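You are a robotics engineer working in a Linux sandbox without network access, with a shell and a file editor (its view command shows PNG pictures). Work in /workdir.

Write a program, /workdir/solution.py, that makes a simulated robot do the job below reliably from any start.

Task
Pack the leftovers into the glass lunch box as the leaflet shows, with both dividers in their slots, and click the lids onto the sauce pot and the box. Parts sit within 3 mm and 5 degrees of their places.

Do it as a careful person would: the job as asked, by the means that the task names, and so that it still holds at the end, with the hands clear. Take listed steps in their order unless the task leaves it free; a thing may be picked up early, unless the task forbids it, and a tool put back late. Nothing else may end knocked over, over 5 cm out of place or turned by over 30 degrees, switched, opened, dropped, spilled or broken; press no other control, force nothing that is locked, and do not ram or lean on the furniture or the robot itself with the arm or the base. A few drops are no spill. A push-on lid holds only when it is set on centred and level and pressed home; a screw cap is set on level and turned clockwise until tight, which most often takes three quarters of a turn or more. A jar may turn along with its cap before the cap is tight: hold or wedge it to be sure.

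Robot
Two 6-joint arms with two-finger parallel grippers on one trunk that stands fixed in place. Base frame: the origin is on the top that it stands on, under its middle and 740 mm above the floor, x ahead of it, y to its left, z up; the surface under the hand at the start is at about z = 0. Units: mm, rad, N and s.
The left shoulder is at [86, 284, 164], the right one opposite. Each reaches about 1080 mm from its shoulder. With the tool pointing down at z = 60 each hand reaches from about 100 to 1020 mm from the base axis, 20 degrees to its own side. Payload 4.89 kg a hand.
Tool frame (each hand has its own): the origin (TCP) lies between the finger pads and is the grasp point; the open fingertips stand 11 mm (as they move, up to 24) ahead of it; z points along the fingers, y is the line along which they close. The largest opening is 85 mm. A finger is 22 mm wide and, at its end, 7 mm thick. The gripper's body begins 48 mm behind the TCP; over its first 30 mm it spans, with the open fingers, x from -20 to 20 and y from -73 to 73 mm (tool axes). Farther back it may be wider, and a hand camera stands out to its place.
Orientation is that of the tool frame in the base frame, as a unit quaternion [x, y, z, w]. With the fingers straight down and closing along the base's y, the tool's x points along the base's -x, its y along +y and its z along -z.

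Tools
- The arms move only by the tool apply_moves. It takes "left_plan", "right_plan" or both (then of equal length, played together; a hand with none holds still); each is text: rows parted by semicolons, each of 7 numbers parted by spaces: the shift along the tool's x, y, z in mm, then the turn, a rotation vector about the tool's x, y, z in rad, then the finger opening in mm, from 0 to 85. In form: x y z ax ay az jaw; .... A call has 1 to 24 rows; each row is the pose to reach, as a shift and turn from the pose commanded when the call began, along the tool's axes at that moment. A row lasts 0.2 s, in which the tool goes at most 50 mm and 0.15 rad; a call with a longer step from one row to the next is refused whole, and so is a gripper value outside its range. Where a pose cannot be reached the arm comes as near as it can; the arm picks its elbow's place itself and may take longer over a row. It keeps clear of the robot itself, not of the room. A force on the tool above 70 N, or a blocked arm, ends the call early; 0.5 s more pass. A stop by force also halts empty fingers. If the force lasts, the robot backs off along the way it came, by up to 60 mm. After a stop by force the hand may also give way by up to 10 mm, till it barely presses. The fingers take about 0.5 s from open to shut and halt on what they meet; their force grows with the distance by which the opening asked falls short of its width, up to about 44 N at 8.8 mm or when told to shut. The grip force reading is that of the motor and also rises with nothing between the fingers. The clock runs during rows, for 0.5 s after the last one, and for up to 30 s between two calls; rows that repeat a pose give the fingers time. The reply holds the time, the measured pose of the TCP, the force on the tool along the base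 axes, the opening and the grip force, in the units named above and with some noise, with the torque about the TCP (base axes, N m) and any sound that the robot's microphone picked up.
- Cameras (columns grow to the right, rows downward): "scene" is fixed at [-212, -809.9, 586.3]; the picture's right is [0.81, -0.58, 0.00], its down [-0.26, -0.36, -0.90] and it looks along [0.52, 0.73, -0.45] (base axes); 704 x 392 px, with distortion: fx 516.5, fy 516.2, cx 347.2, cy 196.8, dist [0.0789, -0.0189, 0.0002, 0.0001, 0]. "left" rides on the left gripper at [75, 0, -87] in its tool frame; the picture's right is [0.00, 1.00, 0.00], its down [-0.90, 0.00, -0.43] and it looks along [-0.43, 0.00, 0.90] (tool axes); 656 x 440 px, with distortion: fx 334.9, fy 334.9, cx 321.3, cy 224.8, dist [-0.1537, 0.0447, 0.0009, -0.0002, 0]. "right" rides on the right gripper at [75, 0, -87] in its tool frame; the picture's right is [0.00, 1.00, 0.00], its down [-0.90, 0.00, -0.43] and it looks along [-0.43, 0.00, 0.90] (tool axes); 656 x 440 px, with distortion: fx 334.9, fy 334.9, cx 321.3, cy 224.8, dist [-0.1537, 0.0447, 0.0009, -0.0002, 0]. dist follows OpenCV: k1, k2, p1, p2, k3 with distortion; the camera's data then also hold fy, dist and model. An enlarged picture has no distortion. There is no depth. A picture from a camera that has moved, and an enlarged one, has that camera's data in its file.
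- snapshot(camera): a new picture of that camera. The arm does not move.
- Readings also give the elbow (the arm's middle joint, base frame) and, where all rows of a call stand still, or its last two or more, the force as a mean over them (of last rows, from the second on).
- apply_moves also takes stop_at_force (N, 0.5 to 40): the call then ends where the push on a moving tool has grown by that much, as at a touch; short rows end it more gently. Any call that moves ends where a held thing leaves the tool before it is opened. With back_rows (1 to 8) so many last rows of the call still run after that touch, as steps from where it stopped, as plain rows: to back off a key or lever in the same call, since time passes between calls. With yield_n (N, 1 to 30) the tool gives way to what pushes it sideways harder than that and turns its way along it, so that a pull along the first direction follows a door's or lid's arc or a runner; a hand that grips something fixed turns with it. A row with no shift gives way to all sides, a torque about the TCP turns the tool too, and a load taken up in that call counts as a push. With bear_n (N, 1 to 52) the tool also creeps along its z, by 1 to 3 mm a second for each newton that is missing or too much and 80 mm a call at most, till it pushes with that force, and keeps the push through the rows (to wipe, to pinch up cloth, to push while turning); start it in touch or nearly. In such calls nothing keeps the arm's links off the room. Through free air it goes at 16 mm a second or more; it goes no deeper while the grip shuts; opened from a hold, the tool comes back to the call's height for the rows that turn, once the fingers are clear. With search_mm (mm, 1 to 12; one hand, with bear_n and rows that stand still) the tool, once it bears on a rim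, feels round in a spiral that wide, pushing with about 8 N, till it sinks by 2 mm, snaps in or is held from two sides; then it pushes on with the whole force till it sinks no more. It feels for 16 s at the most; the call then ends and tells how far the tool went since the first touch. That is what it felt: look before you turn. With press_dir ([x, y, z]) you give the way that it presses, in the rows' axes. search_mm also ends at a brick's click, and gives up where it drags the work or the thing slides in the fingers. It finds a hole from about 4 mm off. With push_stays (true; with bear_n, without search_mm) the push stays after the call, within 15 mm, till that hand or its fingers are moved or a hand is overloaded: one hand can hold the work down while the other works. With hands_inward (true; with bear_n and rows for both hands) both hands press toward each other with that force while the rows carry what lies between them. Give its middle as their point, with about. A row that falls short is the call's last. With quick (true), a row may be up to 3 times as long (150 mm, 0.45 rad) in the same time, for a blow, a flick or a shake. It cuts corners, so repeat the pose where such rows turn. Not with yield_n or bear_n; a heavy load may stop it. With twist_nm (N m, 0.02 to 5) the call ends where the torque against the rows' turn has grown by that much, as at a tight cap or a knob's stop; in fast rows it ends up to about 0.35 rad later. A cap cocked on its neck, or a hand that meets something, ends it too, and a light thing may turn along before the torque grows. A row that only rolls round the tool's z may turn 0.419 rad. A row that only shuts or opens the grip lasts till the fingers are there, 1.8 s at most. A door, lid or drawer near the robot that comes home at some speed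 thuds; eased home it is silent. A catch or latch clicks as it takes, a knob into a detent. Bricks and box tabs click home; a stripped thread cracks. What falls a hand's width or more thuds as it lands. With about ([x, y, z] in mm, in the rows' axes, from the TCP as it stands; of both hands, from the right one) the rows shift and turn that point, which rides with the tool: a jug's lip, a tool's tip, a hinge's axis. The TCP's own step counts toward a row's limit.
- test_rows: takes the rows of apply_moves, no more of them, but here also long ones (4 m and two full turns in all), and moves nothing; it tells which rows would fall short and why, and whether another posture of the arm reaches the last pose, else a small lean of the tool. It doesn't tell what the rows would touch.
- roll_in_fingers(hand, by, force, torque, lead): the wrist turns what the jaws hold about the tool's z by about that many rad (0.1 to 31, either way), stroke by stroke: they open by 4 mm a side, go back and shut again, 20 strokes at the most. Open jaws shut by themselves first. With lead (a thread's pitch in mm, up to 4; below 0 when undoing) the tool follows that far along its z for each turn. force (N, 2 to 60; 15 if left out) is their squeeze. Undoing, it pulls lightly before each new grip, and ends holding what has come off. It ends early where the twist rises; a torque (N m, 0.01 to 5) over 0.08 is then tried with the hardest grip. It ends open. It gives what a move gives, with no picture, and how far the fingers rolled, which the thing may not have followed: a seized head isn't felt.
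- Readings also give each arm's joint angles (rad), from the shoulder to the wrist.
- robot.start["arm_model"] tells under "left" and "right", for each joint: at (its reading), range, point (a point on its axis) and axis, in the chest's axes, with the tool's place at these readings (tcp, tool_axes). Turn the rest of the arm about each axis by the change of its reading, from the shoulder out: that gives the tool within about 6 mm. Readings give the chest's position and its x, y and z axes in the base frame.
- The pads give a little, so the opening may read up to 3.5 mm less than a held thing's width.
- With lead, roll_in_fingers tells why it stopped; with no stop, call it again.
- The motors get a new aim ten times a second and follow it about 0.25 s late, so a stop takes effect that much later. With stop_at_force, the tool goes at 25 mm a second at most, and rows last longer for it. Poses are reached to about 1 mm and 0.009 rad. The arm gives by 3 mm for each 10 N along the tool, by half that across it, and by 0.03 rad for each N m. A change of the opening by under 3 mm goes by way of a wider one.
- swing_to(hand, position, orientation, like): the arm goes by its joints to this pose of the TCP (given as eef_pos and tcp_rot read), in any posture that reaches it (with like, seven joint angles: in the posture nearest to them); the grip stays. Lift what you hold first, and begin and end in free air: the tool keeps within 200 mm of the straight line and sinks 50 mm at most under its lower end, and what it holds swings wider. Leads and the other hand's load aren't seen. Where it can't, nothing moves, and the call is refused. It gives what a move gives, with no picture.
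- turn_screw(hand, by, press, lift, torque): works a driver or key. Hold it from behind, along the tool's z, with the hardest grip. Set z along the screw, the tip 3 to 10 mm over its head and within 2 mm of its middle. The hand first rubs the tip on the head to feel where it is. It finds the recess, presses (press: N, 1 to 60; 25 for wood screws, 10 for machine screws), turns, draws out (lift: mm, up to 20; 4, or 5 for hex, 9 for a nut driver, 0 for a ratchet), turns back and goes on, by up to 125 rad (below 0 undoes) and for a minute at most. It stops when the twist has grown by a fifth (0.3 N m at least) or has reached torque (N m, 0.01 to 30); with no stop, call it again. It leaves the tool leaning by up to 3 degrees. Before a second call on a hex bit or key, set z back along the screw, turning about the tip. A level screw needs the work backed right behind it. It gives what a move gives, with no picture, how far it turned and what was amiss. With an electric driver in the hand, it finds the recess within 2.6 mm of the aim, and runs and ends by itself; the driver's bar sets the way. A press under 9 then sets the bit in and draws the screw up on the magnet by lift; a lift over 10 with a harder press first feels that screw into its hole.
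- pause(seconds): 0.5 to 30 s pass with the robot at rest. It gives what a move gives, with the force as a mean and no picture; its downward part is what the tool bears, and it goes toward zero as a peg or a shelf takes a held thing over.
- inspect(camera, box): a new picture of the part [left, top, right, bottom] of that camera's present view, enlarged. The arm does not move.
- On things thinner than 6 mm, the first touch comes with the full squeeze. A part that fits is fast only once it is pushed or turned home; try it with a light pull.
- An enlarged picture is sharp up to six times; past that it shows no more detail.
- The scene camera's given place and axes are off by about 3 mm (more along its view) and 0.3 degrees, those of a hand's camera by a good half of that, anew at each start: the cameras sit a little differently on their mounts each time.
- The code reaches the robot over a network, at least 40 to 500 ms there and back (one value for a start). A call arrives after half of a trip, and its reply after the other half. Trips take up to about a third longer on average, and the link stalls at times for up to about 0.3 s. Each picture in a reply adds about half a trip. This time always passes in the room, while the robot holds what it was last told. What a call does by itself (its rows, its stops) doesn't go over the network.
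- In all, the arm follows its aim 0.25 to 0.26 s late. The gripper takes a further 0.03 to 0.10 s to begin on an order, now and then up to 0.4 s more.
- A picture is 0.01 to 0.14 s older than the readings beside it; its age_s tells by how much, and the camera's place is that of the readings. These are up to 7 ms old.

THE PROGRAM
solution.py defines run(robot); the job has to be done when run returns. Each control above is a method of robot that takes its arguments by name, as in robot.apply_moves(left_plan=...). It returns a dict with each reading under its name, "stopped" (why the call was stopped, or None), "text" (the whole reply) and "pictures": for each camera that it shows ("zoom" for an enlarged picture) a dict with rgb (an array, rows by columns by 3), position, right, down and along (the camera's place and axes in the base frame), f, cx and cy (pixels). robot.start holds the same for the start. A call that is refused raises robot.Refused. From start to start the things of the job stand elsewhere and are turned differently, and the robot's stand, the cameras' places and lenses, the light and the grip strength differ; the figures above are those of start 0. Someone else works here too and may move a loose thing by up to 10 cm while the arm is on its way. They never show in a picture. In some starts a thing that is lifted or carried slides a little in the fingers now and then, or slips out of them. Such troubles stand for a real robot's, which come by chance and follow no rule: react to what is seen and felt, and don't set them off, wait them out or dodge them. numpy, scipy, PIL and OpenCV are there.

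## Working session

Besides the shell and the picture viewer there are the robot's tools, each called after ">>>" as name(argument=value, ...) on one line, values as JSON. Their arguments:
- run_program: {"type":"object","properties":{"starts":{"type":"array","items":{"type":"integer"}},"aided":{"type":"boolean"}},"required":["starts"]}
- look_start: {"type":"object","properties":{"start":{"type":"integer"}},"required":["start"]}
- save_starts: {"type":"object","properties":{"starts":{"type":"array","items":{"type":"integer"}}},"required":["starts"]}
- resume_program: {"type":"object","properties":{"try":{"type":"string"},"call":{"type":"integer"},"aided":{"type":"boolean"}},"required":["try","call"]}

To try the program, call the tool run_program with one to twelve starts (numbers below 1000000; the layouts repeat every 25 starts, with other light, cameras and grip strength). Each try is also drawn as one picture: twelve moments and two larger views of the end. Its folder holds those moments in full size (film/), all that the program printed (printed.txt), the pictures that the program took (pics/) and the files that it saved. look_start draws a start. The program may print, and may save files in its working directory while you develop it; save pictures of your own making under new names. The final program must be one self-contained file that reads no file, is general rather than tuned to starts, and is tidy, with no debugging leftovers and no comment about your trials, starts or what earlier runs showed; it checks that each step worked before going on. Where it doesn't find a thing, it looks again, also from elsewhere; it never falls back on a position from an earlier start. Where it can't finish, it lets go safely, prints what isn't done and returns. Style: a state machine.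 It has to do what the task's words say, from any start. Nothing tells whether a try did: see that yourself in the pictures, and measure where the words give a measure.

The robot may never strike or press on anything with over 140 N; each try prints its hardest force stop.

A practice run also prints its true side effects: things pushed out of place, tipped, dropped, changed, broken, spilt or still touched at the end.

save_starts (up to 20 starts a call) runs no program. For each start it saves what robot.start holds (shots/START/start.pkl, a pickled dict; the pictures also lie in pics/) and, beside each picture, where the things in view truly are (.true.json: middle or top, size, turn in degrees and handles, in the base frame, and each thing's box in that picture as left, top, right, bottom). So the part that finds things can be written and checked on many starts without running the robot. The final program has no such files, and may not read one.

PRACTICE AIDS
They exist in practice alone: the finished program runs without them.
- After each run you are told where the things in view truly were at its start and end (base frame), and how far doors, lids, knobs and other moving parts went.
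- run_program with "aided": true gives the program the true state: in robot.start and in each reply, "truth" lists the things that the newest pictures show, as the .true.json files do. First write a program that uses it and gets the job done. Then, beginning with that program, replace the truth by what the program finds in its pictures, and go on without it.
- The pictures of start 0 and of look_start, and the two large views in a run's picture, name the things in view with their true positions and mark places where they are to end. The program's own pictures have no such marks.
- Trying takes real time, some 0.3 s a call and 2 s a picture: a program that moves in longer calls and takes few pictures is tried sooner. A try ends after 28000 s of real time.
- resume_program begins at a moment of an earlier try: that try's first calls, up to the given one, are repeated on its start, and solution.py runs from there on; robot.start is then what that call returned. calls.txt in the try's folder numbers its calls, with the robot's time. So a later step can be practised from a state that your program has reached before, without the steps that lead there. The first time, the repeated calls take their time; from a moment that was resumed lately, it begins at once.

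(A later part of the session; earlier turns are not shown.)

```bash
cd /workdir; cat src/4_scene.py
```

```text
# ---------------------------------------------------------------------------------------------- the table and the plan

BAY, SLOT, BALL_PITCH, BALL_LANDING = 62.5, 31, 38.5, 25
CARRY_HEIGHT, HOVER = BOX_RIM + 12, 100
PUSH_REACH, PUSH_HEIGHT = 27.4, 16.5
AGREEMENT = 0.6


class Part(Thing):
    """A thing to be packed. place is where the leaflet wants it and seat where it was last seen, in the box's frame."""

    def __init__(self, kind, x, y=0, bottom=BOX_FLOOR):
        super().__init__(kind)
        self.place, self.seat = shift(x, y, bottom + kind.rest - BOX.rest), None
        self.packed = self.clicked = False
        self.corrections = 0

    def nearest_place(self):
        """The nearest of the poses that count as its place."""
        if self.kind.is_round:
            return frame(self.place[:3, 3], level(self.seat, 0)[:3, :3])
        return max(self.place @ self.kind.twins, key=lambda twin: np.sum(twin[:3, :3] * self.seat[:3, :3]))

    def error(self):
        """How far, and at what angle, it sits from its place."""
        return length(untwist(inverse(self.seat) @ self.nearest_place()).reshape(2, 3))


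class Scene:
    """What is known about the things on the table."""

    def __init__(self):
        self.leaflet, self.plate, self.block, self.box = (Thing(kind) for kind in (LEAFLET, PLATE, BLOCK, BOX))
        self.dividers = [Part(DIVIDER, x) for x in (-SLOT, SLOT)]
        self.meatballs = [Part(MEATBALL, -BAY, y) for y in (-BALL_PITCH, BALL_PITCH, 0)]
        self.cornbread, self.pot = Part(CORNBREAD, 0), Part(POT, BAY)
        self.pot_lid, self.box_lid = Part(POT_LID, BAY, bottom=34.5), Part(BOX_LID, 0, bottom=49)
        self.parts = [*self.dividers, *self.meatballs, self.cornbread, self.pot, self.pot_lid, self.box_lid]
        self.things = [self.leaflet, self.plate, self.block, self.box, *self.parts]
        self.walls = {}

    def solids(self, *without):
        return [solid for thing in self.things if thing not in without for solid in thing.solids()]

    def obstacles(self, *without):
        return self.solids(*without) + STAND + list(self.walls.values())

    @staticmethod
    def stands_on(thing, pose):
        return thing.pose is not None and thing.solids()[0].distance(np.array([*pose[:2, 3], 2])) < 0

    def support(self, pose):
        """The height of the surface under a pose."""
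        for thing, height in ((self.box, BOX_FLOOR), (self.plate, PLATE_WELL), (self.block, BOX_FLOOR)):
            if self.stands_on(thing, pose):
                return height
        return 0

    def put(self, thing, pose):
        thing.pose = pose
        if thing is self.box:
            for part in self.parts:
                if part.seat is not None:
                    part.pose = pose @ part.seat

    def track(self, thing, views, doubt=(5, 5, 0, 0, 0, 0.1), reach=10):
        """Updates a thing's pose if the views show it about where it was. Returns whether, or None if it is hidden."""
        doubt = np.multiply(doubt, (1, 1, 1, 1, 1, not thing.kind.is_round or abs(thing.pose[2, 2]) < 0.9))
        pose, agreement = refine(thing.kind, thing.pose, views, doubt, self.solids(thing), reach=reach)
        log_fit('track', thing.kind, pose, agreement)  #D
        if agreement is None:
            return None
        if agreement > AGREEMENT:
            self.put(thing, pose)
        return bool(agreement > AGREEMENT)

    def survey(self, views):
        """Finds everything anew, big things first, since their pixels might pass for smaller ones."""
        for view in views:
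            view.unclaimed = view.clear.copy()
        for part in self.parts:
            if not part.packed:
                part.pose = part.seat = None
        for thing in [self.leaflet, self.box_lid, self.box, *(part for part in self.parts if part.packed),
                      *self.dividers, self.cornbread, self.block, self.pot_lid, self.pot, *self.meatballs]:
            if thing is self.dividers[0] and not any(divider.packed or divider.fallen for divider in self.dividers):
                self.find_full_block(views)
            elif thing.pose is None or thing not in self.parts:
                self.locate(thing, views)
            if thing.pose is not None and thing is not self.box:
                for view in views:
                    view.claim(thing)
        plate = find_plate(views)
        self.plate.pose = self.plate.pose if plate is None else plate
        for name, facing, extent in (("left", 90 * DEG, (-650, -150)), ("far", 0, (-500, 500))):
            wall = find_wall(views, facing, extent)
            if wall:
                self.walls[name] = wall
        for part in self.parts:
            if part.pose is not None and not part.packed and not part.fallen:
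                part.pose = level(part.pose, self.support(part.pose) + part.kind.rest)
                self.track(part, views, reach=6)
                self.note_seat(part)
        for t in self.things: t.pose is not None and log_fit('survey', t.kind, t.pose)  #D

    def locate(self, thing, views):
        """Searches the views for a thing, near its last pose if it has one."""
        near = () if thing.pose is None else (thing.pose, 140)
        for pose in Search(thing.kind, views, *near).best(thing.fallen)[:1]:
            if thing is self.box:
                pot_end = thing.pose[:3, 0] if near else (0.1, -1, 0)
                pose = max(pose @ BOX.twins, key=lambda twin: twin[:3, 0] @ pot_end)
                pose = refine(BOX, pose, views, (5, 5, 0, 0, 0, 0.1), self.solids(thing))[0]
            if not near or apart(pose, thing.pose) > 6:
                self.put(thing, pose)

    def note_seat(self, part):
        """Notes whether the part stands in the box as it will in the end, be it at another place."""
        seat = inverse(self.box.pose) @ part.pose
        upright = tilt(seat) < 5 * DEG and abs(seat[2, 3] - part.place[2, 3]) < 3
        part.seat = seat if upright and self.stands_on(self.box, part.pose) else None

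    def examine(self, part, views, spot, reach):
        """Finds how a fallen part lies, from views all round a spot. Returns whether they show it."""
        kind, part.pose = part.kind, None
        for thing, view in itertools.product(self.things, views):
            if thing.pose is not None and thing not in (self.box, self.plate):
                view.claim(thing)
        doubt = (4, 4, 4, *np.multiply(0.1 * (kind is not MEATBALL), (1, 1, not kind.is_round)))
        guesses = Search(kind, views, spot, reach).best(True)[:4]
        fits = [refine(kind, frame(pose[:3, 3]) if kind is MEATBALL else pose, views, doubt, self.solids(),
                       pose[:3, :3], 7) for pose in guesses]
        for f in fits: log_fit('study', kind, *f)  #D
        pose, agreement = max(fits, key=lambda fit: fit[1] or 0, default=(None, None))
        if not agreement or agreement < AGREEMENT:
            return False
        if pose[2, 2] < 0 and kind is not POT:
            pose = pose @ shift(z=kind.hulls[0][:, 2].min() + kind.hulls[0][:, 2].max()) @ HALF_TURNS[1]
        part.pose = self.settled(kind, pose)
        self.note_seat(part)
        return True

    def settled(self, kind, pose):
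        """The pose made level and set on the surface below it, if it is nearly so."""
        axis = max([*pose[:3, :3].T, *-pose[:3, :3].T], key=lambda axis: axis[2])
        levelled = displaced(pose, np.array([0, 0, 0, *np.cross(axis, UP)]))
        height = kind.underside(levelled) - self.support(pose)
        return raised(levelled, -height) if kind.radius * length(axis[:2]) < 2 and abs(height) < 2.5 else pose

    def find_full_block(self, views):
        for pose in Search(FULL_BLOCK, views).best()[:1]:
            self.block.pose = pose
            for divider, x in zip(self.dividers, (RACK_SLOT, -RACK_SLOT)):
                divider.pose = level(pose @ shift(x), BOX_FLOOR + DIVIDER.rest)


Hold = collections.namedtuple("Hold", "tool width opening cost")
Grasp = collections.namedtuple("Grasp", "arm twin hold cost")


def holds(part):
    """The ways to hold a part, cheapest first; tool is the tool's pose in the part's frame."""
    kind, found = part.kind, []

    def add(point, yaw, width, depth, pitches=(0,), cost=0, stance=np.eye(4), edge=0):
        for pitch, (spare, extra) in itertools.product(pitches, ((16, 0), (6, 30))):
            reach = shift(edge * np.sign(pitch), 0, depth - fingertip(width))
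            tool = stance @ frame(point) @ pointing_down(yaw * DEG, pitch * DEG) @ reach
            found.append(Hold(tool, width, min(width + spare, 85), cost + extra + 1.5 * abs(pitch)))

    leans, steep = (0, 15, -15, 30, -30, 45, -45), (60, -60, 75, -75, 90, -90)
    tipped = bool(tilt(part.pose) > 30 * DEG)
    if kind is DIVIDER:
        for along in (0, 25, -25):
            add((0, along, 12.5), 90, 4, 14, cost=abs(along))
            add((0, along, 12.5), 90, 4, 8, leans[:5], 15 + abs(along))
        slope = np.arcsin(part.pose[2, 2])
        for along, pitch, side in itertools.product((44, -44, 28, -28), (0, 25, -25), (1, -1)):
            if abs(slope) < 45 * DEG:
                low = 11 * abs(np.sin(pitch * DEG)) - 1.3 - 24.5 * abs(np.sin(slope))
                add((0, along, low), 90, round(49 * np.cos(slope) + 4 * abs(np.sin(slope))), 0, [pitch],
                    100 - abs(along), turn("y", 90 * DEG + side * slope))
    elif kind is MEATBALL:
        add((0, 0, 0), 0, 33, 6.5 if part.place[1, 3] else 3, leans)
        for aside in (4.5, -4.5):
            add((aside, 0, 0), 0, 33, 4.5, leans[:3], 35)
        add((0, 0, 0), 0, 33, 1, leans[:3], 200)
    elif kind is CORNBREAD:
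        add((0, 0, 8), 0, 76, 6, leans)
        add((0, 0, 4), 90, 40, 8, leans, cost=20)
        if tipped:
            add((0, 0, 0), 0, 76, 8, steep)
            add((0, 0, 8), 90, 34, 6, cost=50, stance=STANCES[1])
    elif kind is POT:
        add((0, 0, 8), 0, 43, 6.4, leans + steep * tipped)
    elif kind is POT_LID:
        add((0, 0, -3.8), 0, 50, 0)
        add((0, 0, -1.2), 0, 50, 0, leans[1:], edge=-6)
        if tipped:
            add((0, 0, -1.2), 0, 50, 0, leans[5:], stance=HALF_TURNS[1], edge=-6)
            add((0, 0, 0), 0, 50, 9, steep)
    else:
        for along in (0, 18, -18):
            add((along, 0, 13.5), 0, 14, 9.5, leans[:5], 3 * abs(along))
    return sorted(found, key=lambda hold: hold.cost)


def hand_room(tools, opening, solids):
    points = mapped(tools, hand_skin(opening, fine=True))
    return np.where(points[..., 2].min(1) > 0, room(points, 0, solids, 12.), -9)


def shortfall(value, ample, least):
    """A cost that grows from 0 to 1 as the value falls from ample to least, and is infinite below."""
    return np.where(value < least, np.inf, np.clip((ample - value) / (ample - least), 0, 1))


def approach_cost(arm, tools, opening, solids, way, least):
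    """What it costs to bring the hand to each tool pose from the given offsets of it; infinite where it can't."""
    solids = solids + arm.other.solids(arm.other.post)
    stations = [tools] + [frame(tools[:, :3, 3] + offset, tools[:, :3, :3]) for offset in way]
    cost = 40 * shortfall(np.min([arm.arm_room(poses, solids) for poses in (stations[0], stations[-1])], 0), 45, 10)
    fine = np.isfinite(cost)
    if fine.any():
        cost[fine] += 40 * shortfall(np.min([hand_room(poses[fine], opening, solids) for poses in stations], 0),
                                     least + 7, least)
    return cost


def short_of_the_wall(place):
    """The fingers have no room to hold a meatball at an outer place, so it is set down short of it."""
    return shift(y=np.clip(place[1, 3], -BALL_LANDING, BALL_LANDING) - place[1, 3]) @ place


def landing(scene, arm, part, grip, width):
    """Where in the box's frame to let go of a part held with that grip, and what that costs."""
    place, spins, drops, leans = short_of_the_wall(part.place), (0, 180), (0,), (0,)
    if part is scene.pot_lid:
        place = shift(*scene.pot.seat[:2, 3], place[2, 3])
    if part.kind is MEATBALL:
        drops = range(0, 11)
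        if place[1, 3]:
            leans = np.sign(place[1, 3]) * np.array([0, 5, 9])
        else:
            spins = [half + way * angle for half in (0, 180) for way in (1, -1) for angle in range(44, 57, 2)]
    options = np.array(list(itertools.product(spins, drops, leans)))
    poses = np.stack([raised(place, drop) @ turn("x", lean * DEG) @ turn("z", spin * DEG)
                      for spin, drop, lean in options])
    tools = scene.box.pose @ poses @ inverse(grip)
    solids = scene.obstacles(part, *[scene.pot] * (part is scene.pot_lid))
    cost = approach_cost(arm, tools, width + 3, solids, np.outer((8, 20, 70), UP), -1)
    rolls = arm.posture(tools)[0][:, 5]
    cost += options[:, 1] ** 2 + 1.5 * np.abs(rolls - arm.roll(arm.tool)) * (arm.load is part)
    return poses[cost.argmin()], cost.min()


def can_stand(kind, grip):
    """Whether a thing held with that grip can be stood upright on the table."""
    return kind is not DIVIDER and mapped(inverse(grip), hand_skin(50))[:, 2].min() > -kind.rest


def grasps(scene, arms, part, dice, with_landing=True):
    """The feasible ways to pick a part up, cheapest first. dice varies the order after a failure."""
    found, solids = [], scene.obstacles(part)
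    for hold, arm in itertools.product(holds(part), arms):
        if len(found) >= 8 and hold.cost > found[7].cost:
            break
        tools = part.pose @ part.kind.twins @ hold.tool
        way = [-distance * tools[:, :3, 2] for distance in (12, 25, 50, HOVER)]
        cost = approach_cost(arm, tools, hold.opening, solids, way, -0.5 if part.fallen or part.seat is not None else 1)
        if np.isfinite(cost).any():
            direct = landing(scene, arm, part, inverse(hold.tool), hold.width)[1] if with_landing else 0
            regrip = 160 if can_stand(part.kind, inverse(hold.tool)) else 300
            cost += hold.cost + min(direct, regrip) + length(part.pose[:3, 3] - arm.base) / 25
            cost += 3 * np.abs(arm.posture(tools)[0][:, 5] - arm.roll(arm.tool) / 2) + 6 * arm.watching
            cost += dice(len(cost))
            found += [Grasp(arm, part.kind.twins[index], hold, cost[index])
                      for index in np.argsort(cost)[:3] if np.isfinite(cost[index])]
            found.sort(key=lambda grasp: grasp.cost)
    return found


def adjustment(scene, arm, part):
    """A hold, and the tool poses before and after it shifts a part within its bay to where it belongs, or None.

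    Where the hand has no room to come down right over the part, the closing fingers do the shifting.
    """
    goal, twins = scene.box.pose @ short_of_the_wall(part.nearest_place()), part.kind.twins
    error = (part.pose - goal)[:3, 3]
    if part.kind in (DIVIDER, BOX_LID) or abs((part.place - part.seat)[0, 3]) > 15 or part.error()[1] > 20 * DEG:
        return None
    choices = [hold for hold in holds(part) if hold.cost <= 30 and tilt(hold.tool) > 179 * DEG]
    if part.kind is MEATBALL:
        goal = frame(goal[:3, 3], scene.box.pose[:3, :3])
        twins = turn("z", np.add.outer((0, 180), np.outer((1, -1), (5, 25, 36, 40, 43, 46, 49))).ravel() * DEG)
        choices = [Hold(pointing_down(0) @ shift(z=-fingertip(33) - high), 2 * np.sqrt(16.5 ** 2 - high ** 2), opening,
                        high) for high in (0, 5, 8) for opening in (37, 40, 44)]
    solids, best = scene.obstacles(*[scene.pot] * part.clicked), (np.inf, None)
    for hold in choices:
        ends = goal @ twins @ hold.tool
        cost = approach_cost(arm, ends, round(hold.width) + 3, scene.obstacles(part, scene.pot), [20 * UP], 0)
        cost += hold.cost + 2 * np.abs(arm.posture(ends)[0][:, 5] - arm.roll(arm.tool))
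        ends, cost = ends[np.isfinite(cost)], cost[np.isfinite(cost)]
        for share in (1, 0.5, 0) if len(ends) else ():
            starts, left = frame(share * error) @ ends, (1 - share) * np.abs(ends[:, :3, 0] @ error)
            total = 3 * approach_cost(arm, raised(starts, 3), hold.opening, solids, [20 * UP, 50 * UP], 0.5)
            total += cost + 8 * left ** 2
            if total.min() < best[0]:
                best = total.min(), (hold, starts[total.argmin()], ends[total.argmin()])
    return best[1]


def outward_push(scene, arm, part):
    """Tool poses before and after the shut fingers' back pushes a meatball out toward its place, or None.

    A long push stops short, which leaves the next one some way on which to steer.
    """
    way, outward = (part.place - part.seat)[:3, 3], np.sign(part.place[1, 3])
    if outward * way[1] < 0.8 or abs(way[0]) > 15:
        return None
    short = 5 if outward * way[1] > 8.5 else 0
    for limit in np.arange(28, -1, -4) * DEG:
        slant = np.clip(np.arctan2(way[0], outward * way[1] - short), -limit, limit)
        along = np.array([np.sin(slant), outward * np.cos(slant), 0])
        touch = (*part.seat[:2, 3], PUSH_HEIGHT + fingertip(0) - BOX.rest) - PUSH_REACH * along
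        axes = pointing_down(heading(along) + np.array([90, -90]) * DEG)
        starts, ends = (scene.box.pose @ frame(touch + reach * along) @ axes for reach in (-3, way @ along - short))
        cost = sum(approach_cost(arm, tools, 0, scene.obstacles(part), [55 * UP], 1.5 * bool(limit))
                   for tools in (starts, ends))
        cost += 5 * np.abs(arm.posture(starts)[0][:, 5] - arm.roll(arm.tool))
        if np.isfinite(cost.min()):
            return starts[cost.argmin()], ends[cost.argmin()]
    return None


def free_spot(scene, arm):
    """A pose on a clear and handy part of the table in which the arm can stand its load, or None."""
    part, solids = arm.load, scene.obstacles(arm.load)
    if not can_stand(part.kind, arm.grip):
        return None
    spots = np.array(list(itertools.product(range(160, 560, 20), range(-420, 421, 20), [part.kind.rest])), float)
    poses = (frame(spots)[:, None] @ turn("z", np.arange(0, 360, 45) * DEG)).reshape(-1, 4, 4)
    outline, upright = np.concatenate([solid.skin(20) for solid in part.kind.solids]), holds(part)[0].tool
    cost = 60 * shortfall(room(mapped(poses, outline), 0, solids + arm.solids()[:3]), 45, 20)
    cost += apart(poses, part.pose) / 15
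    poses, cost = poses[np.argsort(cost)[:1200]], np.sort(cost)[:1200]
    handy = [[each.arm_room(raised(poses @ upright, height), solids + each.other.solids(each.other.post))
              for height in (0, HOVER)] for each in (arm, arm.other)]
    cost += 60 * shortfall(np.min(handy, 1).max(0), 60, 35)
    poses, cost = poses[np.argsort(cost)[:300]], np.sort(cost)[:300]
    cost += approach_cost(arm, poses @ inverse(arm.grip), 85, solids, [CARRY_HEIGHT * UP], 3)
    return poses[cost.argmin()] if np.isfinite(cost.min()) else None


def meetings(scene, giver):
    """The ways for the other hand to take a hand's load in the air, best first: the load's pose, and the grasp."""
    part, taker, found = giver.load, giver.other, []
    given = inverse(giver.grip)
    hand, solids = [solid.carried(given) for solid in hand_solids(min(giver.gap + 10, 85))], scene.obstacles(part)
    spots = frame(list(itertools.product((300, 370, 440), (-80, 0, 80), (150, 210))))
    spots = (spots[:, None] @ turn("z", np.arange(-60, 61, 15) * DEG)).reshape(-1, 4, 4)
    for hold in holds(part):
        tools = part.kind.twins @ hold.tool
        if hold.opening < min(hold.width + 16, 85) or tilt(hold.tool) < 130 * DEG:
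            continue
        gaps = np.min([room(mapped(backed(tools, back), hand_skin(hold.opening)), 0, hand) for back in (0, 25, 50)], 0)
        costs = hold.cost + 100 * shortfall(gaps, 30, 8) - 100 * tools[:, :3, 2] @ given[:3, 2]
        for index in np.argsort(costs)[:min(4, np.isfinite(costs).sum())]:
            up = -unit(given[:3, 2] + tools[index, :3, 2])
            left = giver.side * unit(tools[index, :3, 2] - given[:3, 2])
            poses = spots @ frame(axes=[np.cross(left, up), left, up])
            cost = costs[index] + poses[:, 2, 3] / 10
            for arm, each in ((giver, poses @ given), (taker, poses @ tools[index])):
                cost += 60 * shortfall(np.minimum(*(arm.free_room(backed(each, back), solids) for back in (0, HOVER))),
                                       50, 20)
                cost += 30 * np.abs(arm.posture(each)[0][:, 4] - np.pi / 2) ** 2
            found += [(poses[best], Grasp(taker, part.kind.twins[index], hold, cost[best]))
                      for best in np.argsort(cost)[:2] if np.isfinite(cost[best])]
    return sorted(found, key=lambda meeting: meeting[1].cost)


def viewpoints(arm, target, distance, solids, angle=12 * DEG):
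    """Clear upright tool poses from which the camera sees the target at that angle from straight above."""
    sight = shift(*(distance * np.array([np.sin(angle), 0, -np.cos(angle)]) - CAMERA[:3, 3]))
    tools = frame(target[:3, 3]) @ pointing_down(heading(target[:3, 0]) + np.arange(0, 360, 15) * DEG) @ sight
    return tools[arm.free_room(tools, solids + arm.other.solids(arm.other.post)) > 20]


def watch_post(scene, arm):
    """Where an idle hand waits: out of the other's way, with the box in its camera's view."""
    box = scene.box.pose[:3, 3]
    spots = np.array(list(itertools.product((340, 400, 460), arm.side * np.arange(240, 441, 20), [330])), float)
    tools = frame(spots) @ pointing_down(heading(box - spots), -10 * DEG)
    cost = 300 * shortfall(arm.free_room(tools, scene.obstacles()), 50, 15)
    return tools[np.argmin(cost + np.abs(arm.side * (spots[:, 1] - box[1]) - 370) + np.abs(spots[:, 0] - 400) / 3)]
```

```bash
cd /workdir; sed -n 1,290p src/5_job.py
```

```text
# ---------------------------------------------------------------------------------------------- the state machine

SURVEY_POSTS = [(340, 300, 0.5), (400, 80, 0.5), (400, 80, 0), (400, 300, 0)]
FURTHER_POSTS = [(300, 140, 0.75), (520, 300, 0.3)]
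SURVEY_HEIGHT = 430
MOST_STEPS, MOST_SETBACKS, MOST_CORRECTIONS = 150, 8, 6


class State(enum.Enum):
    SURVEY = enum.auto()
    CALIBRATE = enum.auto()
    CHOOSE = enum.auto()
    STUDY = enum.auto()
    PICK = enum.auto()
    SET_ASIDE = enum.auto()
    HAND_OVER = enum.auto()
    CARRY = enum.auto()
    SET_IN = enum.auto()
    CLICK = enum.auto()
    CHECK = enum.auto()
    NUDGE = enum.auto()
    ADJUST = enum.auto()
    REVIEW = enum.auto()
    RECOVER = enum.auto()
    FINISH = enum.auto()
    END = enum.auto()


class Job:
    """Each state is the method of its name, which returns the next state. Trouble leads to RECOVER."""

    def __init__(self, robot):
        self.robot, self.rig, self.scene = robot, Rig(robot), Scene()
        self.arm = self.rig.arms[0]
        self.part = self.origin = self.landing = self.lost_at = None
        self.overview, self.calibrated, self.reviewed = [], False, False
        self.setbacks, self.dice = [], np.random.default_rng(0)
        DBG['job'] = self  #D

    def run(self):
        state, steps = State.SURVEY, itertools.count()
        while state is not State.END:
            if len(self.setbacks) > MOST_SETBACKS or next(steps) > MOST_STEPS:
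                state = State.FINISH
            log('STATE', state.name, self.part and self.part.kind.name, self.rig.reading['clock'])  #D
            try:
                state = getattr(self, state.name.lower())()
            except (Trouble, self.robot.Refused) as trouble:
                log('TROUBLE', trouble)  #D
                self.setbacks.append((self.part, str(trouble)))
                state = State.RECOVER

    # -- states

    def survey(self):
        """Looks over the whole table with both hands, and from further places if something is missing."""
        scene, self.overview = self.scene, []
        for arm in self.rig.arms:
            if not scene.walls:
                arm.slide(raised(arm.tool, max(0, 360 - arm.tool[2, 3])), 40)
                arm.travel(shift(400, arm.side * 300, SURVEY_HEIGHT) @ pointing_down(0), STAND, 85)
        for posts in (SURVEY_POSTS, FURTHER_POSTS):
            for arm in (self.arm, self.arm.other):
                for x, y, pitch in posts:
                    arm.travel(shift(x, arm.side * y, SURVEY_HEIGHT) @ pointing_down(0, pitch), scene.obstacles(), 85)
                    self.overview.append(arm.look())
                if not self.calibrated and posts is SURVEY_POSTS:
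                    arm.eye.balance(self.overview[-len(posts):])
            scene.survey(self.overview)
            missing = [thing for thing in (scene.leaflet, scene.box, *scene.parts) if thing.pose is None]
            if scene.box.pose is not None:
                for arm in self.rig.arms:
                    arm.post = watch_post(scene, arm)
            if not missing:
                return State.CHOOSE if self.calibrated else State.CALIBRATE
        if self.lost_at is not None and [thing.kind for thing in missing] == [self.part.kind]:
            missing[0].pose, self.part.pose = self.part.pose, None
            return State.STUDY
        self.suspect_fall(missing[0].kind)
        raise Trouble(f"the {missing[0].kind.name} is not to be seen")

    def calibrate(self):
        """Looks at the box from several sides with each hand to learn how the cameras sit."""
        scene, views = self.scene, []
        for arm in self.rig.arms:
            views += self.look_round(arm, viewpoints(arm, scene.box.pose, 250, scene.obstacles(), 20 * DEG), 3)
        solids = scene.solids(scene.box)
        scene.box.pose = calibrate([arm.eye for arm in self.rig.arms], scene.box.pose, views + self.overview, solids)
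        log('  eyes', [(untwist(a.eye.offset) * [1, 1, 1, 1e3, 1e3, 1e3]).round(1) for a in self.rig.arms])  #D
        for view in views:
            pose, agreement = refine(BOX, scene.box.pose, [view], (5, 5, 0, 0, 0, 0.1), solids, reach=5)
            if not agreement or agreement < AGREEMENT or apart(pose, scene.box.pose) > 1.5:
                raise Trouble("the views of the box disagree")
        scene.survey(self.overview)
        self.calibrated = True
        return State.CHOOSE

    def choose(self):
        """Takes up the leaflet's next step."""
        self.part = next((part for part in self.scene.parts if not part.packed), None)
        if self.part is None:
            return State.FINISH
        if self.part is self.scene.box_lid and not self.reviewed:
            return State.REVIEW
        if self.part.kind is MEATBALL or self.part.kind is DIVIDER and self.setbacks:
            self.choose_among_alike()
        if self.part.fallen:
            return State.STUDY
        return State.PICK if self.part.seat is None else State.CHECK

    def study(self):
        """Looks at a fallen part from all sides, or round the spot where it was lost, to see how it lies."""
        part, scene = self.part, self.scene
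        spot, distance, reach = (level(self.lost_at, 20), 330, 300) if part.pose is None else (part.pose, 240, 70)
        spot = frame(spot[:3, 3])
        posts = {arm: viewpoints(arm, spot, distance, scene.obstacles(), 33 * DEG) for arm in self.rig.arms}
        arm = max(posts, key=lambda each: len(posts[each]))
        views = self.look_round(arm, posts[arm], 5)
        if not scene.examine(part, views, spot, reach):
            raise Trouble(f"it is not clear how the {part.kind.name} lies")
        if apart(part.pose, spot) > 70 or reach > 70:
            return State.STUDY
        return State.PICK if part.seat is None else State.CHECK

    def pick(self):
        """Grips the part, looking again on the way down in case it has been moved."""
        part, scene = self.part, self.scene
        grasp = self.plan_grasp()
        arm, hold = grasp.arm, grasp.hold
        log('  grasp', arm.name, 'cost %.0f/%.0f' % (grasp.cost, hold.cost), 'open', hold.opening, 'tilt %.0f' % (180 - tilt(hold.tool) / DEG))  #D
        part.pose = planned = part.pose @ grasp.twin
        self.work_with(arm)
        arm.travel(self.lookout(backed(part.pose @ hold.tool, HOVER)), scene.obstacles(), hold.opening)
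        self.sight(part, 5)
        if apart(part.pose, planned) > 6:
            return State.PICK
        planned, close = part.pose, backed(part.pose @ hold.tool, 60 if scene.stands_on(scene.box, part.pose) else 38)
        arm.slide(close)
        self.sight(part, 1.5)
        if apart(part.pose, planned) > 3:
            return State.PICK
        arm.settle(part.pose @ inverse(planned) @ close)
        if arm.feel(part.pose @ hold.tool) and apart(arm.tool, part.pose @ hold.tool) > 3:
            raise Trouble(f"the fingers met something beside the {part.kind.name}")
        arm.settle(part.pose @ hold.tool, 0.8)
        if part.kind is DIVIDER and hold.width > 10 and arm.feel(raised(arm.tool, -7), 0.7, 2):
            arm.slide(raised(arm.tool, fingertip(hold.width) - fingertip(hold.opening)))
        self.grip(arm, part, hold.width, 7 if part.kind in (MEATBALL, CORNBREAD) else 9.5)
        self.origin, part.seat, part.fallen = part.pose, None, False
        self.lift(arm)
        return State.CARRY

    def carry(self):
        """Brings the part over its place and measures there how it is held and where the box is."""
        arm, part, scene = self.arm, self.part, self.scene
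        self.landing, cost = landing(scene, arm, part, arm.grip, arm.width)
        if not np.isfinite(cost):
            return State.SET_ASIDE
        arm.travel(self.over_landing(CARRY_HEIGHT), scene.obstacles(part))
        close = arm.look()
        if part is not scene.box_lid and scene.track(scene.box, [close], (1, 1, 0, 0, 0, 0.01), 6) is False:
            raise Trouble("the box is not where it was")
        if not arm.holding():
            raise Trouble(f"the {part.kind.name} is no longer in the fingers")
        if part.kind is not MEATBALL:
            self.measure_grip([close, self.side_view()])
        self.landing, cost = landing(scene, arm, part, arm.grip, arm.width)
        log('  landing', (self.landing[:3, 3] - part.place[:3, 3]).round(1), round(heading(self.landing[:3, 0]) / DEG), round(tilt(self.landing) / DEG), round(cost, 1))  #D
        if not np.isfinite(cost):
            return State.SET_ASIDE
        if length(untwist(inverse(arm.tool) @ self.over_landing(CARRY_HEIGHT))[3:]) > 0.3:
            arm.travel(self.over_landing(CARRY_HEIGHT), scene.obstacles(part))
        arm.settle(self.over_landing(BOX_RIM + 5))
        return State.SET_IN

    def set_in(self):
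        """Lowers the part into its place by feel."""
        arm, part = self.arm, self.part
        goal = self.scene.box.pose @ self.landing @ inverse(arm.grip)
        lid, guided = part.kind in (POT_LID, BOX_LID), part.kind in (DIVIDER, BOX_LID)
        if part.kind is DIVIDER:
            self.thread_divider()
            goal = raised(arm.tool, goal[2, 3] - arm.tool[2, 3])
        near = raised(goal, 6 if lid else 3)
        if not arm.feel(near, force=9 if guided else 4):
            if not guided:
                arm.settle(near)
            if part.kind is MEATBALL:
                arm.feel(raised(goal, part.place[2, 3] - self.landing[2, 3] - 1.5), 0.7, 2)
            elif not arm.feel(raised(goal, -8), 1, 10 if part.kind is DIVIDER else 3):
                raise Trouble(f"the {part.kind.name} found nothing to rest on")
        log('  touch at', (arm.tool[:3, 3] - goal[:3, 3]).round(1))  #D
        if arm.tool[2, 3] > goal[2, 3] + 7.5:
            raise Trouble(f"the {part.kind.name} met something on its way in")
        if lid:
            return State.CLICK
        self.release(arm)
        return State.CHECK

    def click(self):
        """Presses a lid home: with the fingers that hold it, and if that fails, with their tips."""
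        arm, part = self.arm, self.part
        force, travel = (20, 9) if part.kind is POT_LID else (36, 24)
        self.rig.sounds = ""
        arm.feel(raised(arm.tool, -travel), 1.2, force)
        self.ease_off(arm)
        self.release(arm)
        part.pose = self.scene.box.pose @ self.landing
        if "snap" not in self.rig.sounds:
            top = raised(part.pose, part.kind.rest + fingertip(0)) @ pointing_down(0)
            arm.slide(raised(top, 12), jaw=0)
            arm.settle(raised(top, 12))
            arm.feel(raised(top, -14), 1.5, force + 4)
            arm.slide(raised(top, 50))
        part.clicked = "snap" in self.rig.sounds
        return State.CHECK

    def check(self):
        """Looks at how the part sits, and decides whether to correct that."""
        part = self.part
        self.inspect([part])
        distance, angle = part.error()
        loose = part.kind in (POT_LID, BOX_LID) and not part.clicked
        fair = not loose and distance < (2.6 if part.kind is DIVIDER else 2.1) and angle < 4 * DEG
        part.corrections += 1
        if part.corrections <= MOST_CORRECTIONS:
            if distance > 1.5 and outward_push(self.scene, self.arm, part):
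                return State.NUDGE
            if not fair and not loose and adjustment(self.scene, self.arm, part):
                return State.ADJUST
            if not fair and not part.clicked and grasps(self.scene, self.rig.arms, part, np.zeros):
                return State.PICK
        part.packed = not loose and distance < 6 and angle < 8 * DEG
        return State.CHOOSE if part.packed else State.FINISH

    def nudge(self):
        """Pushes an outer meatball to its place, where the fingers have no room to hold it."""
        arm, (start, end) = self.arm, outward_push(self.scene, self.arm, self.part)
        self.reach_in(start, 0)
        arm.feel(end, 1.5, 8)
        log('  pushed to', (inverse(end) @ arm.tool)[:3, 3].round(1))  #D
        clear = frame(end[:3, 3] + 4.5 * unit(start[:3, 3] - end[:3, 3]), end[:3, :3])
        arm.send(np.concatenate([straight(arm.tool, clear, 2), [clear], straight(clear, raised(clear, 55), 15)]))
        self.part.pose = frame((end - start)[:3, 3] * (1 - 3 / apart(start, end))) @ self.part.pose
        return State.CHECK

    def adjust(self):
        """Takes the part lightly where it sits and shifts it within its bay."""
        arm, (hold, start, end) = self.arm, adjustment(self.scene, self.arm, self.part)
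        log('  NOTE adjust', hold.opening, hold.cost, (inverse(self.scene.box.pose) @ start)[:3, 3].round(1), round(heading((inverse(self.scene.box.pose) @ start)[:3, 0]) / DEG))  #D
        self.reach_in(start, hold.opening)
        self.grip(arm, self.part, hold.width, 5.5)
        arm.feel(raised(end, 0.5), 2, 8)
        arm.settle(raised(end, 0.5))
        self.release(arm)
        return State.CHECK

    def review(self):
        """Checks once more all that is packed, before the lid hides it."""
        scene, self.reviewed = self.scene, True
        for group in (scene.meatballs, [scene.cornbread, scene.pot_lid]):
            self.inspect(group)
            for part in group:
                distance, angle = part.error()
                part.packed = distance < 2.7 and angle < 4 * DEG
        return State.CHOOSE

    def set_aside(self):
        """Stands the part on a clear spot, from where it can be picked up better."""
        spot = free_spot(self.scene, self.arm)
        if spot is None:
            return State.HAND_OVER
        self.put_down(self.arm, spot)
        return State.PICK

    def hand_over(self):
        """Passes the part to the other hand, which takes it so that it can hold it upright."""
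        giver, taker, part, scene = self.arm, self.arm.other, self.part, self.scene
        for pose, grasp in meetings(scene, giver)[:8]:
            tool = pose @ inverse(giver.grip)
            if giver.route(tool, scene.obstacles(part) + taker.solids()) and giver.can_reach(tool[None]):
                break
        else:
            return State.FINISH
        log('  NOTE meet', pose[:3, 3], round(grasp.cost), grasp.hold.cost, round(180 - tilt(tool) / DEG))  #D
        giver.grip = giver.grip @ grasp.twin
        giver.travel(tool, scene.obstacles(part))
        taker.travel(backed(part.pose @ grasp.hold.tool, HOVER), scene.obstacles(), grasp.hold.opening)
        self.measure_grip([giver.look(), taker.look()])
        goal = part.pose @ grasp.hold.tool
```

```bash
cd /workdir; sed -n 291,540p src/5_job.py; cat src/debug.py
```

```text
        taker.slide(backed(goal, 40))
        taker.feel(goal)
        if apart(taker.tool, goal) > 4:
            taker.slide(backed(goal, HOVER))
            raise Trouble(f"the {taker.name} hand did not get to the {part.kind.name}")
        self.grip(taker, part, grasp.hold.width, 9.5)
        giver.load = None
        giver.set_jaw(min(giver.width + 14, 85))
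        giver.slide(backed(giver.tool, HOVER))
        self.work_with(taker)
        return State.CARRY

    def recover(self):
        """Backs away from the trouble, and starts the step again from what is then seen and felt."""
        for arm in self.rig.arms:
            if arm.load and not arm.holding():
                self.suspect_fall(arm.load.kind)
                self.lost_at, arm.load.pose, arm.load = arm.load.pose, None, None
            if arm.tool[2, 3] < 120:
                arm.slide(raised(arm.tool, 130 - arm.tool[2, 3]), 12)
        if self.arm.load:
            self.work_with(self.arm)
            self.scene.locate(self.scene.box, [arm.look() for arm in self.rig.arms])
            return State.CARRY
        return State.SURVEY

    def finish(self):
        """Lets go, takes the hands away and says what is not done."""
        for arm in self.rig.arms:
            try:
                if arm.load:
                    self.put_down(arm, self.origin)
                if self.calibrated:
                    self.park(arm)
            except (Trouble, self.robot.Refused) as trouble:
                print(f"The {arm.name} hand could not be taken away: {trouble}")
        undone = [part.kind.name for part in self.scene.parts if not part.packed]
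        if undone:
            print("Not done:", ", ".join(undone) + ".", *(f"Last trouble: {why}." for _, why in self.setbacks[-1:]))
        for part in self.scene.parts:
            if part.packed and part.error()[0] > 3:
                print(f"Not done well: a {part.kind.name} sits {part.error()[0]:.1f} mm from its place.")
        print('setbacks', len(self.setbacks))  #D
        return State.END

    # -- steps that several states share

    def park(self, arm):
        if not arm.watching:
            arm.travel(arm.post, self.scene.obstacles(arm.other.load), 85)
            arm.watching = True

    def work_with(self, arm):
        self.arm = arm
        self.park(arm.other)

    def suspect_fall(self, kind):
        for part in self.scene.parts:
            part.fallen |= part.kind is kind and not part.packed

    def look_round(self, arm, tools, count):
        """Pictures from so many of the viewpoints, spread as evenly as they allow."""
        if len(tools) < 3:
            raise Trouble("there is no room to look round")
        self.work_with(arm)
        rolls, views = arm.posture(tools)[0][:, 5], []
        for share in (np.arange(count) + 0.5) / count:
            arm.travel(tools[np.argsort(rolls)[int(share * len(tools))]], self.scene.obstacles(), 85)
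            views.append(arm.look())
        return views

    def choose_among_alike(self):
        """Takes first one that is in the box, else the hardest to get at, since the last needs the best grip."""
        scene, part = self.scene, self.part
        alike = [each for each in scene.parts if each.kind is part.kind and not each.packed]

        def urgency(each):
            if scene.stands_on(scene.box, each.pose):
                return 1000 - apart(each.pose, scene.box.pose @ part.place)
            return next((grasp.cost for grasp in grasps(scene, self.rig.arms, each, np.zeros, False)), 0)

        best = max(alike, key=urgency)
        part.pose, part.seat, best.pose, best.seat = best.pose, best.seat, part.pose, part.seat
        for other in alike[1:]:
            mirrored = np.allclose(other.place[1, 3], -part.place[1, 3])
            nearer = apart(part.pose, scene.box.pose @ other.place) < apart(part.pose, scene.box.pose @ part.place)
            if mirrored and nearer and scene.stands_on(scene.box, part.pose):
                part.place, other.place = other.place, part.place

    def lookout(self, tool):
        """A pose near the given one from which to see the part: not edge on, if it is a divider."""
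        tools = tool @ frame([(0, y, 0) for y in (60, -60, 0)])
        clear = self.arm.free_room(tools, self.scene.obstacles() + self.arm.other.solids()) > 20
        return tools[clear.argmax()] if self.part.kind is DIVIDER and clear.any() else tool

    def reach_in(self, tool, jaw):
        arm = self.arm
        arm.travel(raised(tool, 55), self.scene.obstacles(), jaw)
        arm.set_jaw(jaw)
        arm.settle(raised(tool, 55))
        if arm.feel(tool) and apart(arm.tool, tool) > 2.5:
            raise Trouble(f"the fingers met something beside the {self.part.kind.name}")
        arm.settle(tool)

    def plan_grasp(self):
        part = self.part
        failures = sum(failed is part for failed, _ in self.setbacks)
        for grasp in grasps(self.scene, self.rig.arms, part, lambda count: self.dice.uniform(0, 12 * failures, count)):
            tool = part.pose @ grasp.twin @ grasp.hold.tool
            self.work_with(grasp.arm)
            if grasp.arm.can_reach(np.stack([backed(tool, HOVER), tool, raised(tool, CARRY_HEIGHT)])):
                return grasp
        raise Trouble(f"no hand can get at the {part.kind.name}")

    def sight(self, part, spread):
        """Measures where the part is with the working hand's camera, from a second place if the first won't do."""
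        arm = self.arm
        if not self.scene.track(part, [arm.look()], np.multiply(spread, (1, 1, 0, 0, 0, 0.02))):
            arm.slide(raised(arm.tool @ shift(x=-35), 25))
            if not self.scene.track(part, [arm.look()], reach=14):
                raise Trouble(f"the {part.kind.name} is not where it was")

    def grip(self, arm, part, width, squeeze):
        arm.set_jaw(max(0, width - squeeze))
        arm.width = width
        if not arm.holding():
            arm.set_jaw(min(arm.gap + 8, 85))
            raise Trouble(f"the fingers missed the {part.kind.name}")
        arm.load, arm.grip = part, inverse(arm.tool) @ part.pose
        arm.grip[1, 3] = 0

    def side_view(self):
        """The idle hand's picture of the box and the part, trued up by the box, whose place is known better."""
        box = self.scene.box
        view = self.arm.other.look(np.concatenate([mapped(each.pose, each.kind.hulls[0]) for each in (box, self.part)]))
        seen, agreement = refine(BOX, box.pose, [view], (5, 5, 0, 0, 0, 0), self.scene.solids(box))
        if agreement is not None and (agreement < AGREEMENT or apart(seen, box.pose) > 7):
            raise Trouble("the box is not where it was")
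        view.mount = box.pose @ inverse(seen) @ view.mount
        return view

    def measure_grip(self, views):
        """Sees how the part sits in the fingers, from the holding hand's view and the other's, which is less exact."""
        arm, part = self.arm, self.part
        doubt = (0.6, 0.5, 0.8, 0.004, 0.007, 0.004 * (not part.kind.is_round))
        views[1].slack, axes, fits = 0.8, arm.tool[:3, :3], []
        for swing, slide in itertools.product((0, 0.15, -0.15), (0, 8, 16)):
            guess = displaced(arm.tool, np.array([0, 0, 0, 0, swing, 0]), axes) @ arm.grip
            fits.append(refine(part.kind, raised(guess, -slide), views, np.multiply(doubt, 5 if fits else 1),
                               self.scene.solids(part), axes))
            if (fits[-1][1] or 0) > 0.88:
                break
        pose, agreement = max(fits, key=lambda fit: (fit[1] or 0) + 0.06 * (fit is fits[0]))
        log_fit('held', part.kind, pose, agreement)  #D
        log_fit('prior', part.kind, part.pose, agreement)  #D
        if not agreement or agreement < AGREEMENT:
            raise Trouble(f"the {part.kind.name} is not seen in the fingers")
        if apart(pose, part.pose) > 2.3 or length(untwist(inverse(part.pose) @ pose)[3:]) * part.kind.radius > 1.6: log('  SLID', (untwist(inverse(arm.tool) @ pose @ inverse(arm.grip) @ frame(arm.grip[:3, 3])) - [*arm.grip[:3, 3], 0, 0, 0]).round(3))  #D
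        part.pose, arm.grip = pose, inverse(arm.tool) @ pose

    def thread_divider(self):
        """Gets the divider's ends in past the rim, which leaves them a millimetre each."""
        arm, start = self.arm, self.arm.tool
        for offset in (0, 1.3, -1.3, 2.6, -2.6, 3.9, -3.9):
            above = frame(offset * self.scene.box.pose[:3, 1]) @ start
            arm.settle(above)
            if not arm.feel(raised(above, -12), 2):
                return
            log('  RIM', offset)  #D
        raise Trouble("the divider does not go in past the rim")

    def over_landing(self, height):
        """The tool pose that holds the part over its landing, with its underside at that height."""
        pose = self.scene.box.pose @ self.landing
        return raised(pose, height + self.part.kind.rest - pose[2, 3]) @ inverse(self.arm.grip)

    def lift(self, arm):
        """Lifts the load to the carrying height, first drawing it away from an arm's foot if it is that close."""
        part = arm.load
        for each in self.rig.arms:
            outline = np.concatenate([solid.skin(12) for solid in part.solids()])
            nearest = min((outline - each.base) * (1, 1, 0), key=length)
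            if length(nearest) < FOOT_RADIUS + 8:
                arm.slide(raised(arm.tool, 5))
                arm.slide(frame(unit(nearest) * (FOOT_RADIUS + 10) - nearest) @ arm.tool, 8)
        arm.slide(raised(arm.tool, 25), 8)
        arm.slide(raised(arm.tool, max(0, CARRY_HEIGHT - part.kind.underside(part.pose))))

    @staticmethod
    def ease_off(arm):
        """Lets the arm's spring relax, so that the fingers don't jump as they open."""
        if arm.force[2] > 6:
            arm.slide(raised(arm.tool, 0.3 * (arm.force[2] - 3)), 3)

    def release(self, arm):
        part, arm.load = arm.load, None
        self.ease_off(arm)
        arm.set_jaw(max(arm.gap + 3.2, 36.5) if part.kind is MEATBALL else min(arm.width + 8, 85))
        part.seat = inverse(self.scene.box.pose) @ part.pose
        arm.slide(raised(arm.tool, 50), 10)

    def put_down(self, arm, pose):
        part, tool = arm.load, pose @ inverse(arm.grip)
        arm.travel(raised(tool, CARRY_HEIGHT), self.scene.obstacles(part))
        if not arm.feel(raised(tool, 6)):
            arm.feel(raised(tool, -10), 1, 3)
        self.release(arm)
        part.pose, part.seat = pose, None

    def inspect(self, parts):
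        """Looks down into the box and measures how the parts sit in it."""
        arm, scene = self.arm, self.scene
        target = frame(np.mean([part.pose[:3, 3] for part in parts], 0), scene.box.pose[:3, :3])
        whole = scene.box_lid in parts
        tools = viewpoints(arm, target, 240 if whole else 205, scene.obstacles(), (20 if whole else 11) * DEG)
        if not len(tools):
            raise Trouble("there is no room to look into the box")
        toward_box = np.sum(tools[:, :3, 0] * (scene.box.pose[:3, 3] - target[:3, 3]), -1)
        cost = np.abs(arm.posture(tools)[0][:, 5] - arm.roll(arm.tool)) + toward_box / 60
        for tool in tools[np.argsort(cost)[::6][:3]]:
            arm.travel(tool, scene.obstacles(), 85)
            views, poses = [arm.look()], [part.pose for part in parts]
            if whole:
                found = scene.track(scene.box_lid, views, (4, 4, 3, 0.02, 0.02, 0.06), 8)
                pose = scene.box_lid.pose
                if scene.box_lid.clicked:
                    twins = level(pose, BOX.rest) @ BOX.twins
                    scene.put(scene.box, max(twins, key=lambda twin: twin[:3, 0] @ scene.box.pose[:3, 0]))
                scene.box_lid.pose = pose
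            else:
                found = scene.track(scene.box, views, (2, 2, 0, 0, 0, 0.03))
                for part, pose in zip(parts, poses):
                    part.pose = level(pose, (scene.box.pose @ part.place)[2, 3])
                    found = found and scene.track(part, views, (4, 4, 0, 0, 0, 0.06), 8)
            for part in parts:
                part.seat = inverse(scene.box.pose) @ part.pose
                if part.kind is DIVIDER:
                    part.seat[1, 3] = np.clip(part.seat[1, 3], -1, 1)
                log_seat(part, scene.box)  #D
            if found:
                return
        for part in parts:
            part.packed, part.fallen = False, True
        raise Trouble(f"the {parts[0].kind.name} is not seen in its place")


def run(robot):
    robot = Spy(robot)  #D
    Job(robot).run()
import pickle as _pickle
LEVEL = 1
LOGF = None
DBG = {'truth': [], 'n': 0, 'job': None}
np.set_printoptions(suppress=True, linewidth=250)
def log(*a, level=1):
    if LOGF is not None: print('%3d' % DBG['n'], ' '.join(' '.join(str(x).split()) for x in a), file=LOGF, flush=True)
    elif level <= LEVEL: print(*a)
class Spy:
    def __init__(s, robot):
        global LOGF
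        LOGF = open('log.txt', 'w'); s.r = robot; s.start = robot.start; DBG['pk'] = open('looks.pkl', 'wb')
    def __getattr__(s, name):
        f = getattr(s.r, name)
        if name == 'Refused': return f
        def g(**k):
            DBG['n'] += 1
            r = f(**k)
            if 'truth' in r: DBG['truth'] = r['truth']
            return r
        return g
def log_move(rig, order):
    L = rig.reading; h = 'left' if 'left_plan' in order else 'right'
    extra = [l[:90] for l in L['text'].split('\n') if not l.startswith(('left_', 'right_', 'chest', 'clock', 'hardest', 'stops so', 'truth', 'left joints', 'right joints'))]
    log('    mv', h[0], L['clock'], order[h + '_plan'].count(';') + 1, L[h + '_eef_pos'], 'F', L[h + '_force'], 'g', L[h + '_finger_gap'], L[h + '_grasp_force'], *[f'{k}={v}' for k, v in order.items() if 'plan' not in k], *extra)
def log_picture(arm, picture, screens):
    job = DBG['job']
    things = [(t.kind.name, t.pose) for t in job.scene.things] if job else []
    _pickle.dump(dict(n=DBG['n'], arm=arm.name, pic={k: v for k, v in picture.items() if k != 'rgb'}, screens=[(s.pose, s.half, s.rounding) for s in screens], offset=arm.eye.offset, cast=arm.eye.cast, tool=arm.tool, gap=arm.gap, things=things, truth=DBG['truth']), DBG['pk']); DBG['pk'].flush()
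TRUE_NAMES = {'lunch box': 'glass lunch box', 'box lid': 'lunch box lid', 'pot lid': 'sauce pot lid', 'plate': 'supper plate'}
def true_of(kind, pose):
    T = [t for t in DBG['truth'] if t['name'] == TRUE_NAMES.get(kind.name, kind.name)]
    return min(T, key=lambda t: length(t['centre'] - pose[:3, 3])) if T else None
def log_fit(tag, kind, pose, q=None):
    t = true_of(kind, pose); o = ''
    if t: o = f"ERR {(pose[:3, 3] - t['centre']).round(1)} " + ('' if kind.is_round else 'y%.1f' % ((heading(pose[:3, 0]) / DEG - t['yaw'] + 90) % 180 - 90)) + f" truetilt {t['tilt']}"
    log('  fit', tag, kind.name, pose[:3, 3].round(1), 'tilt %.1f' % (tilt(pose) / DEG), 'q', q and round(q, 2), o)
def log_seat(part, box):
    t, b = true_of(part.kind, part.pose), true_of(BOX, box.pose); o = ''
    if t and b:
        B = frame(b['centre']) @ turn('z', b['yaw'] * DEG)
        if B[:3, 0] @ box.pose[:3, 0] < 0: B = B @ HALF_TURNS[0]
        o = f"TRUE {(mapped(inverse(B), [t['centre']])[0] - part.place[:3, 3]).round(1)} yaw {(t['yaw'] - b['yaw'] + 90) % 180 - 90} tilt {t['tilt']}"
    log('  SEAT', part.kind.name, 'seen', ((inverse(box.pose) @ part.pose)[:3, 3] - part.place[:3, 3]).round(1), o)
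DRILL = None
if DRILL:
    _choose, _carry = Job.choose, Job.carry
    def choose(self):
        sc = self.scene
        if 'rng' not in DBG:
            DBG['rng'] = np.random.default_rng(int(self.robot.start['pictures']['left']['rgb'].sum())); DBG['drops'] = {}
        want = [sc.parts[i] for i in DRILL]
        keep = sc.parts; self.reviewed = True
        if all(p.packed for p in want): return State.FINISH
        sc.parts = want + [p for p in keep if p not in want]
        return _choose(self)
    def carry(self):
        arm, part, rng = self.arm, self.part, DBG['rng']
        if part not in DBG['drops']:
            DBG['drops'][part] = 1
            self.landing = landing(self.scene, arm, part, arm.grip, arm.width)[0]
            way = arm.sweep(arm.tool, self.over_landing(CARRY_HEIGHT), 32)
            k = max(1, int(rng.uniform(.15, .8) * len(way)))
            rows = arm.rows(way[:k + 2], arm.jaw); key = list(rows)[0]; r = rows[key].split(';')
            r = r[:k - 1] + [' '.join(x.split()[:6] + [str(min(85, arm.width + 6))]) for x in r[k - 1:]]
            self.rig.move(**{key: ';'.join(r)}); arm.set_jaw(0)
            raise Trouble('DRILL DROP')
        return _carry(self)
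    Job.choose, Job.carry = choose, carry
```

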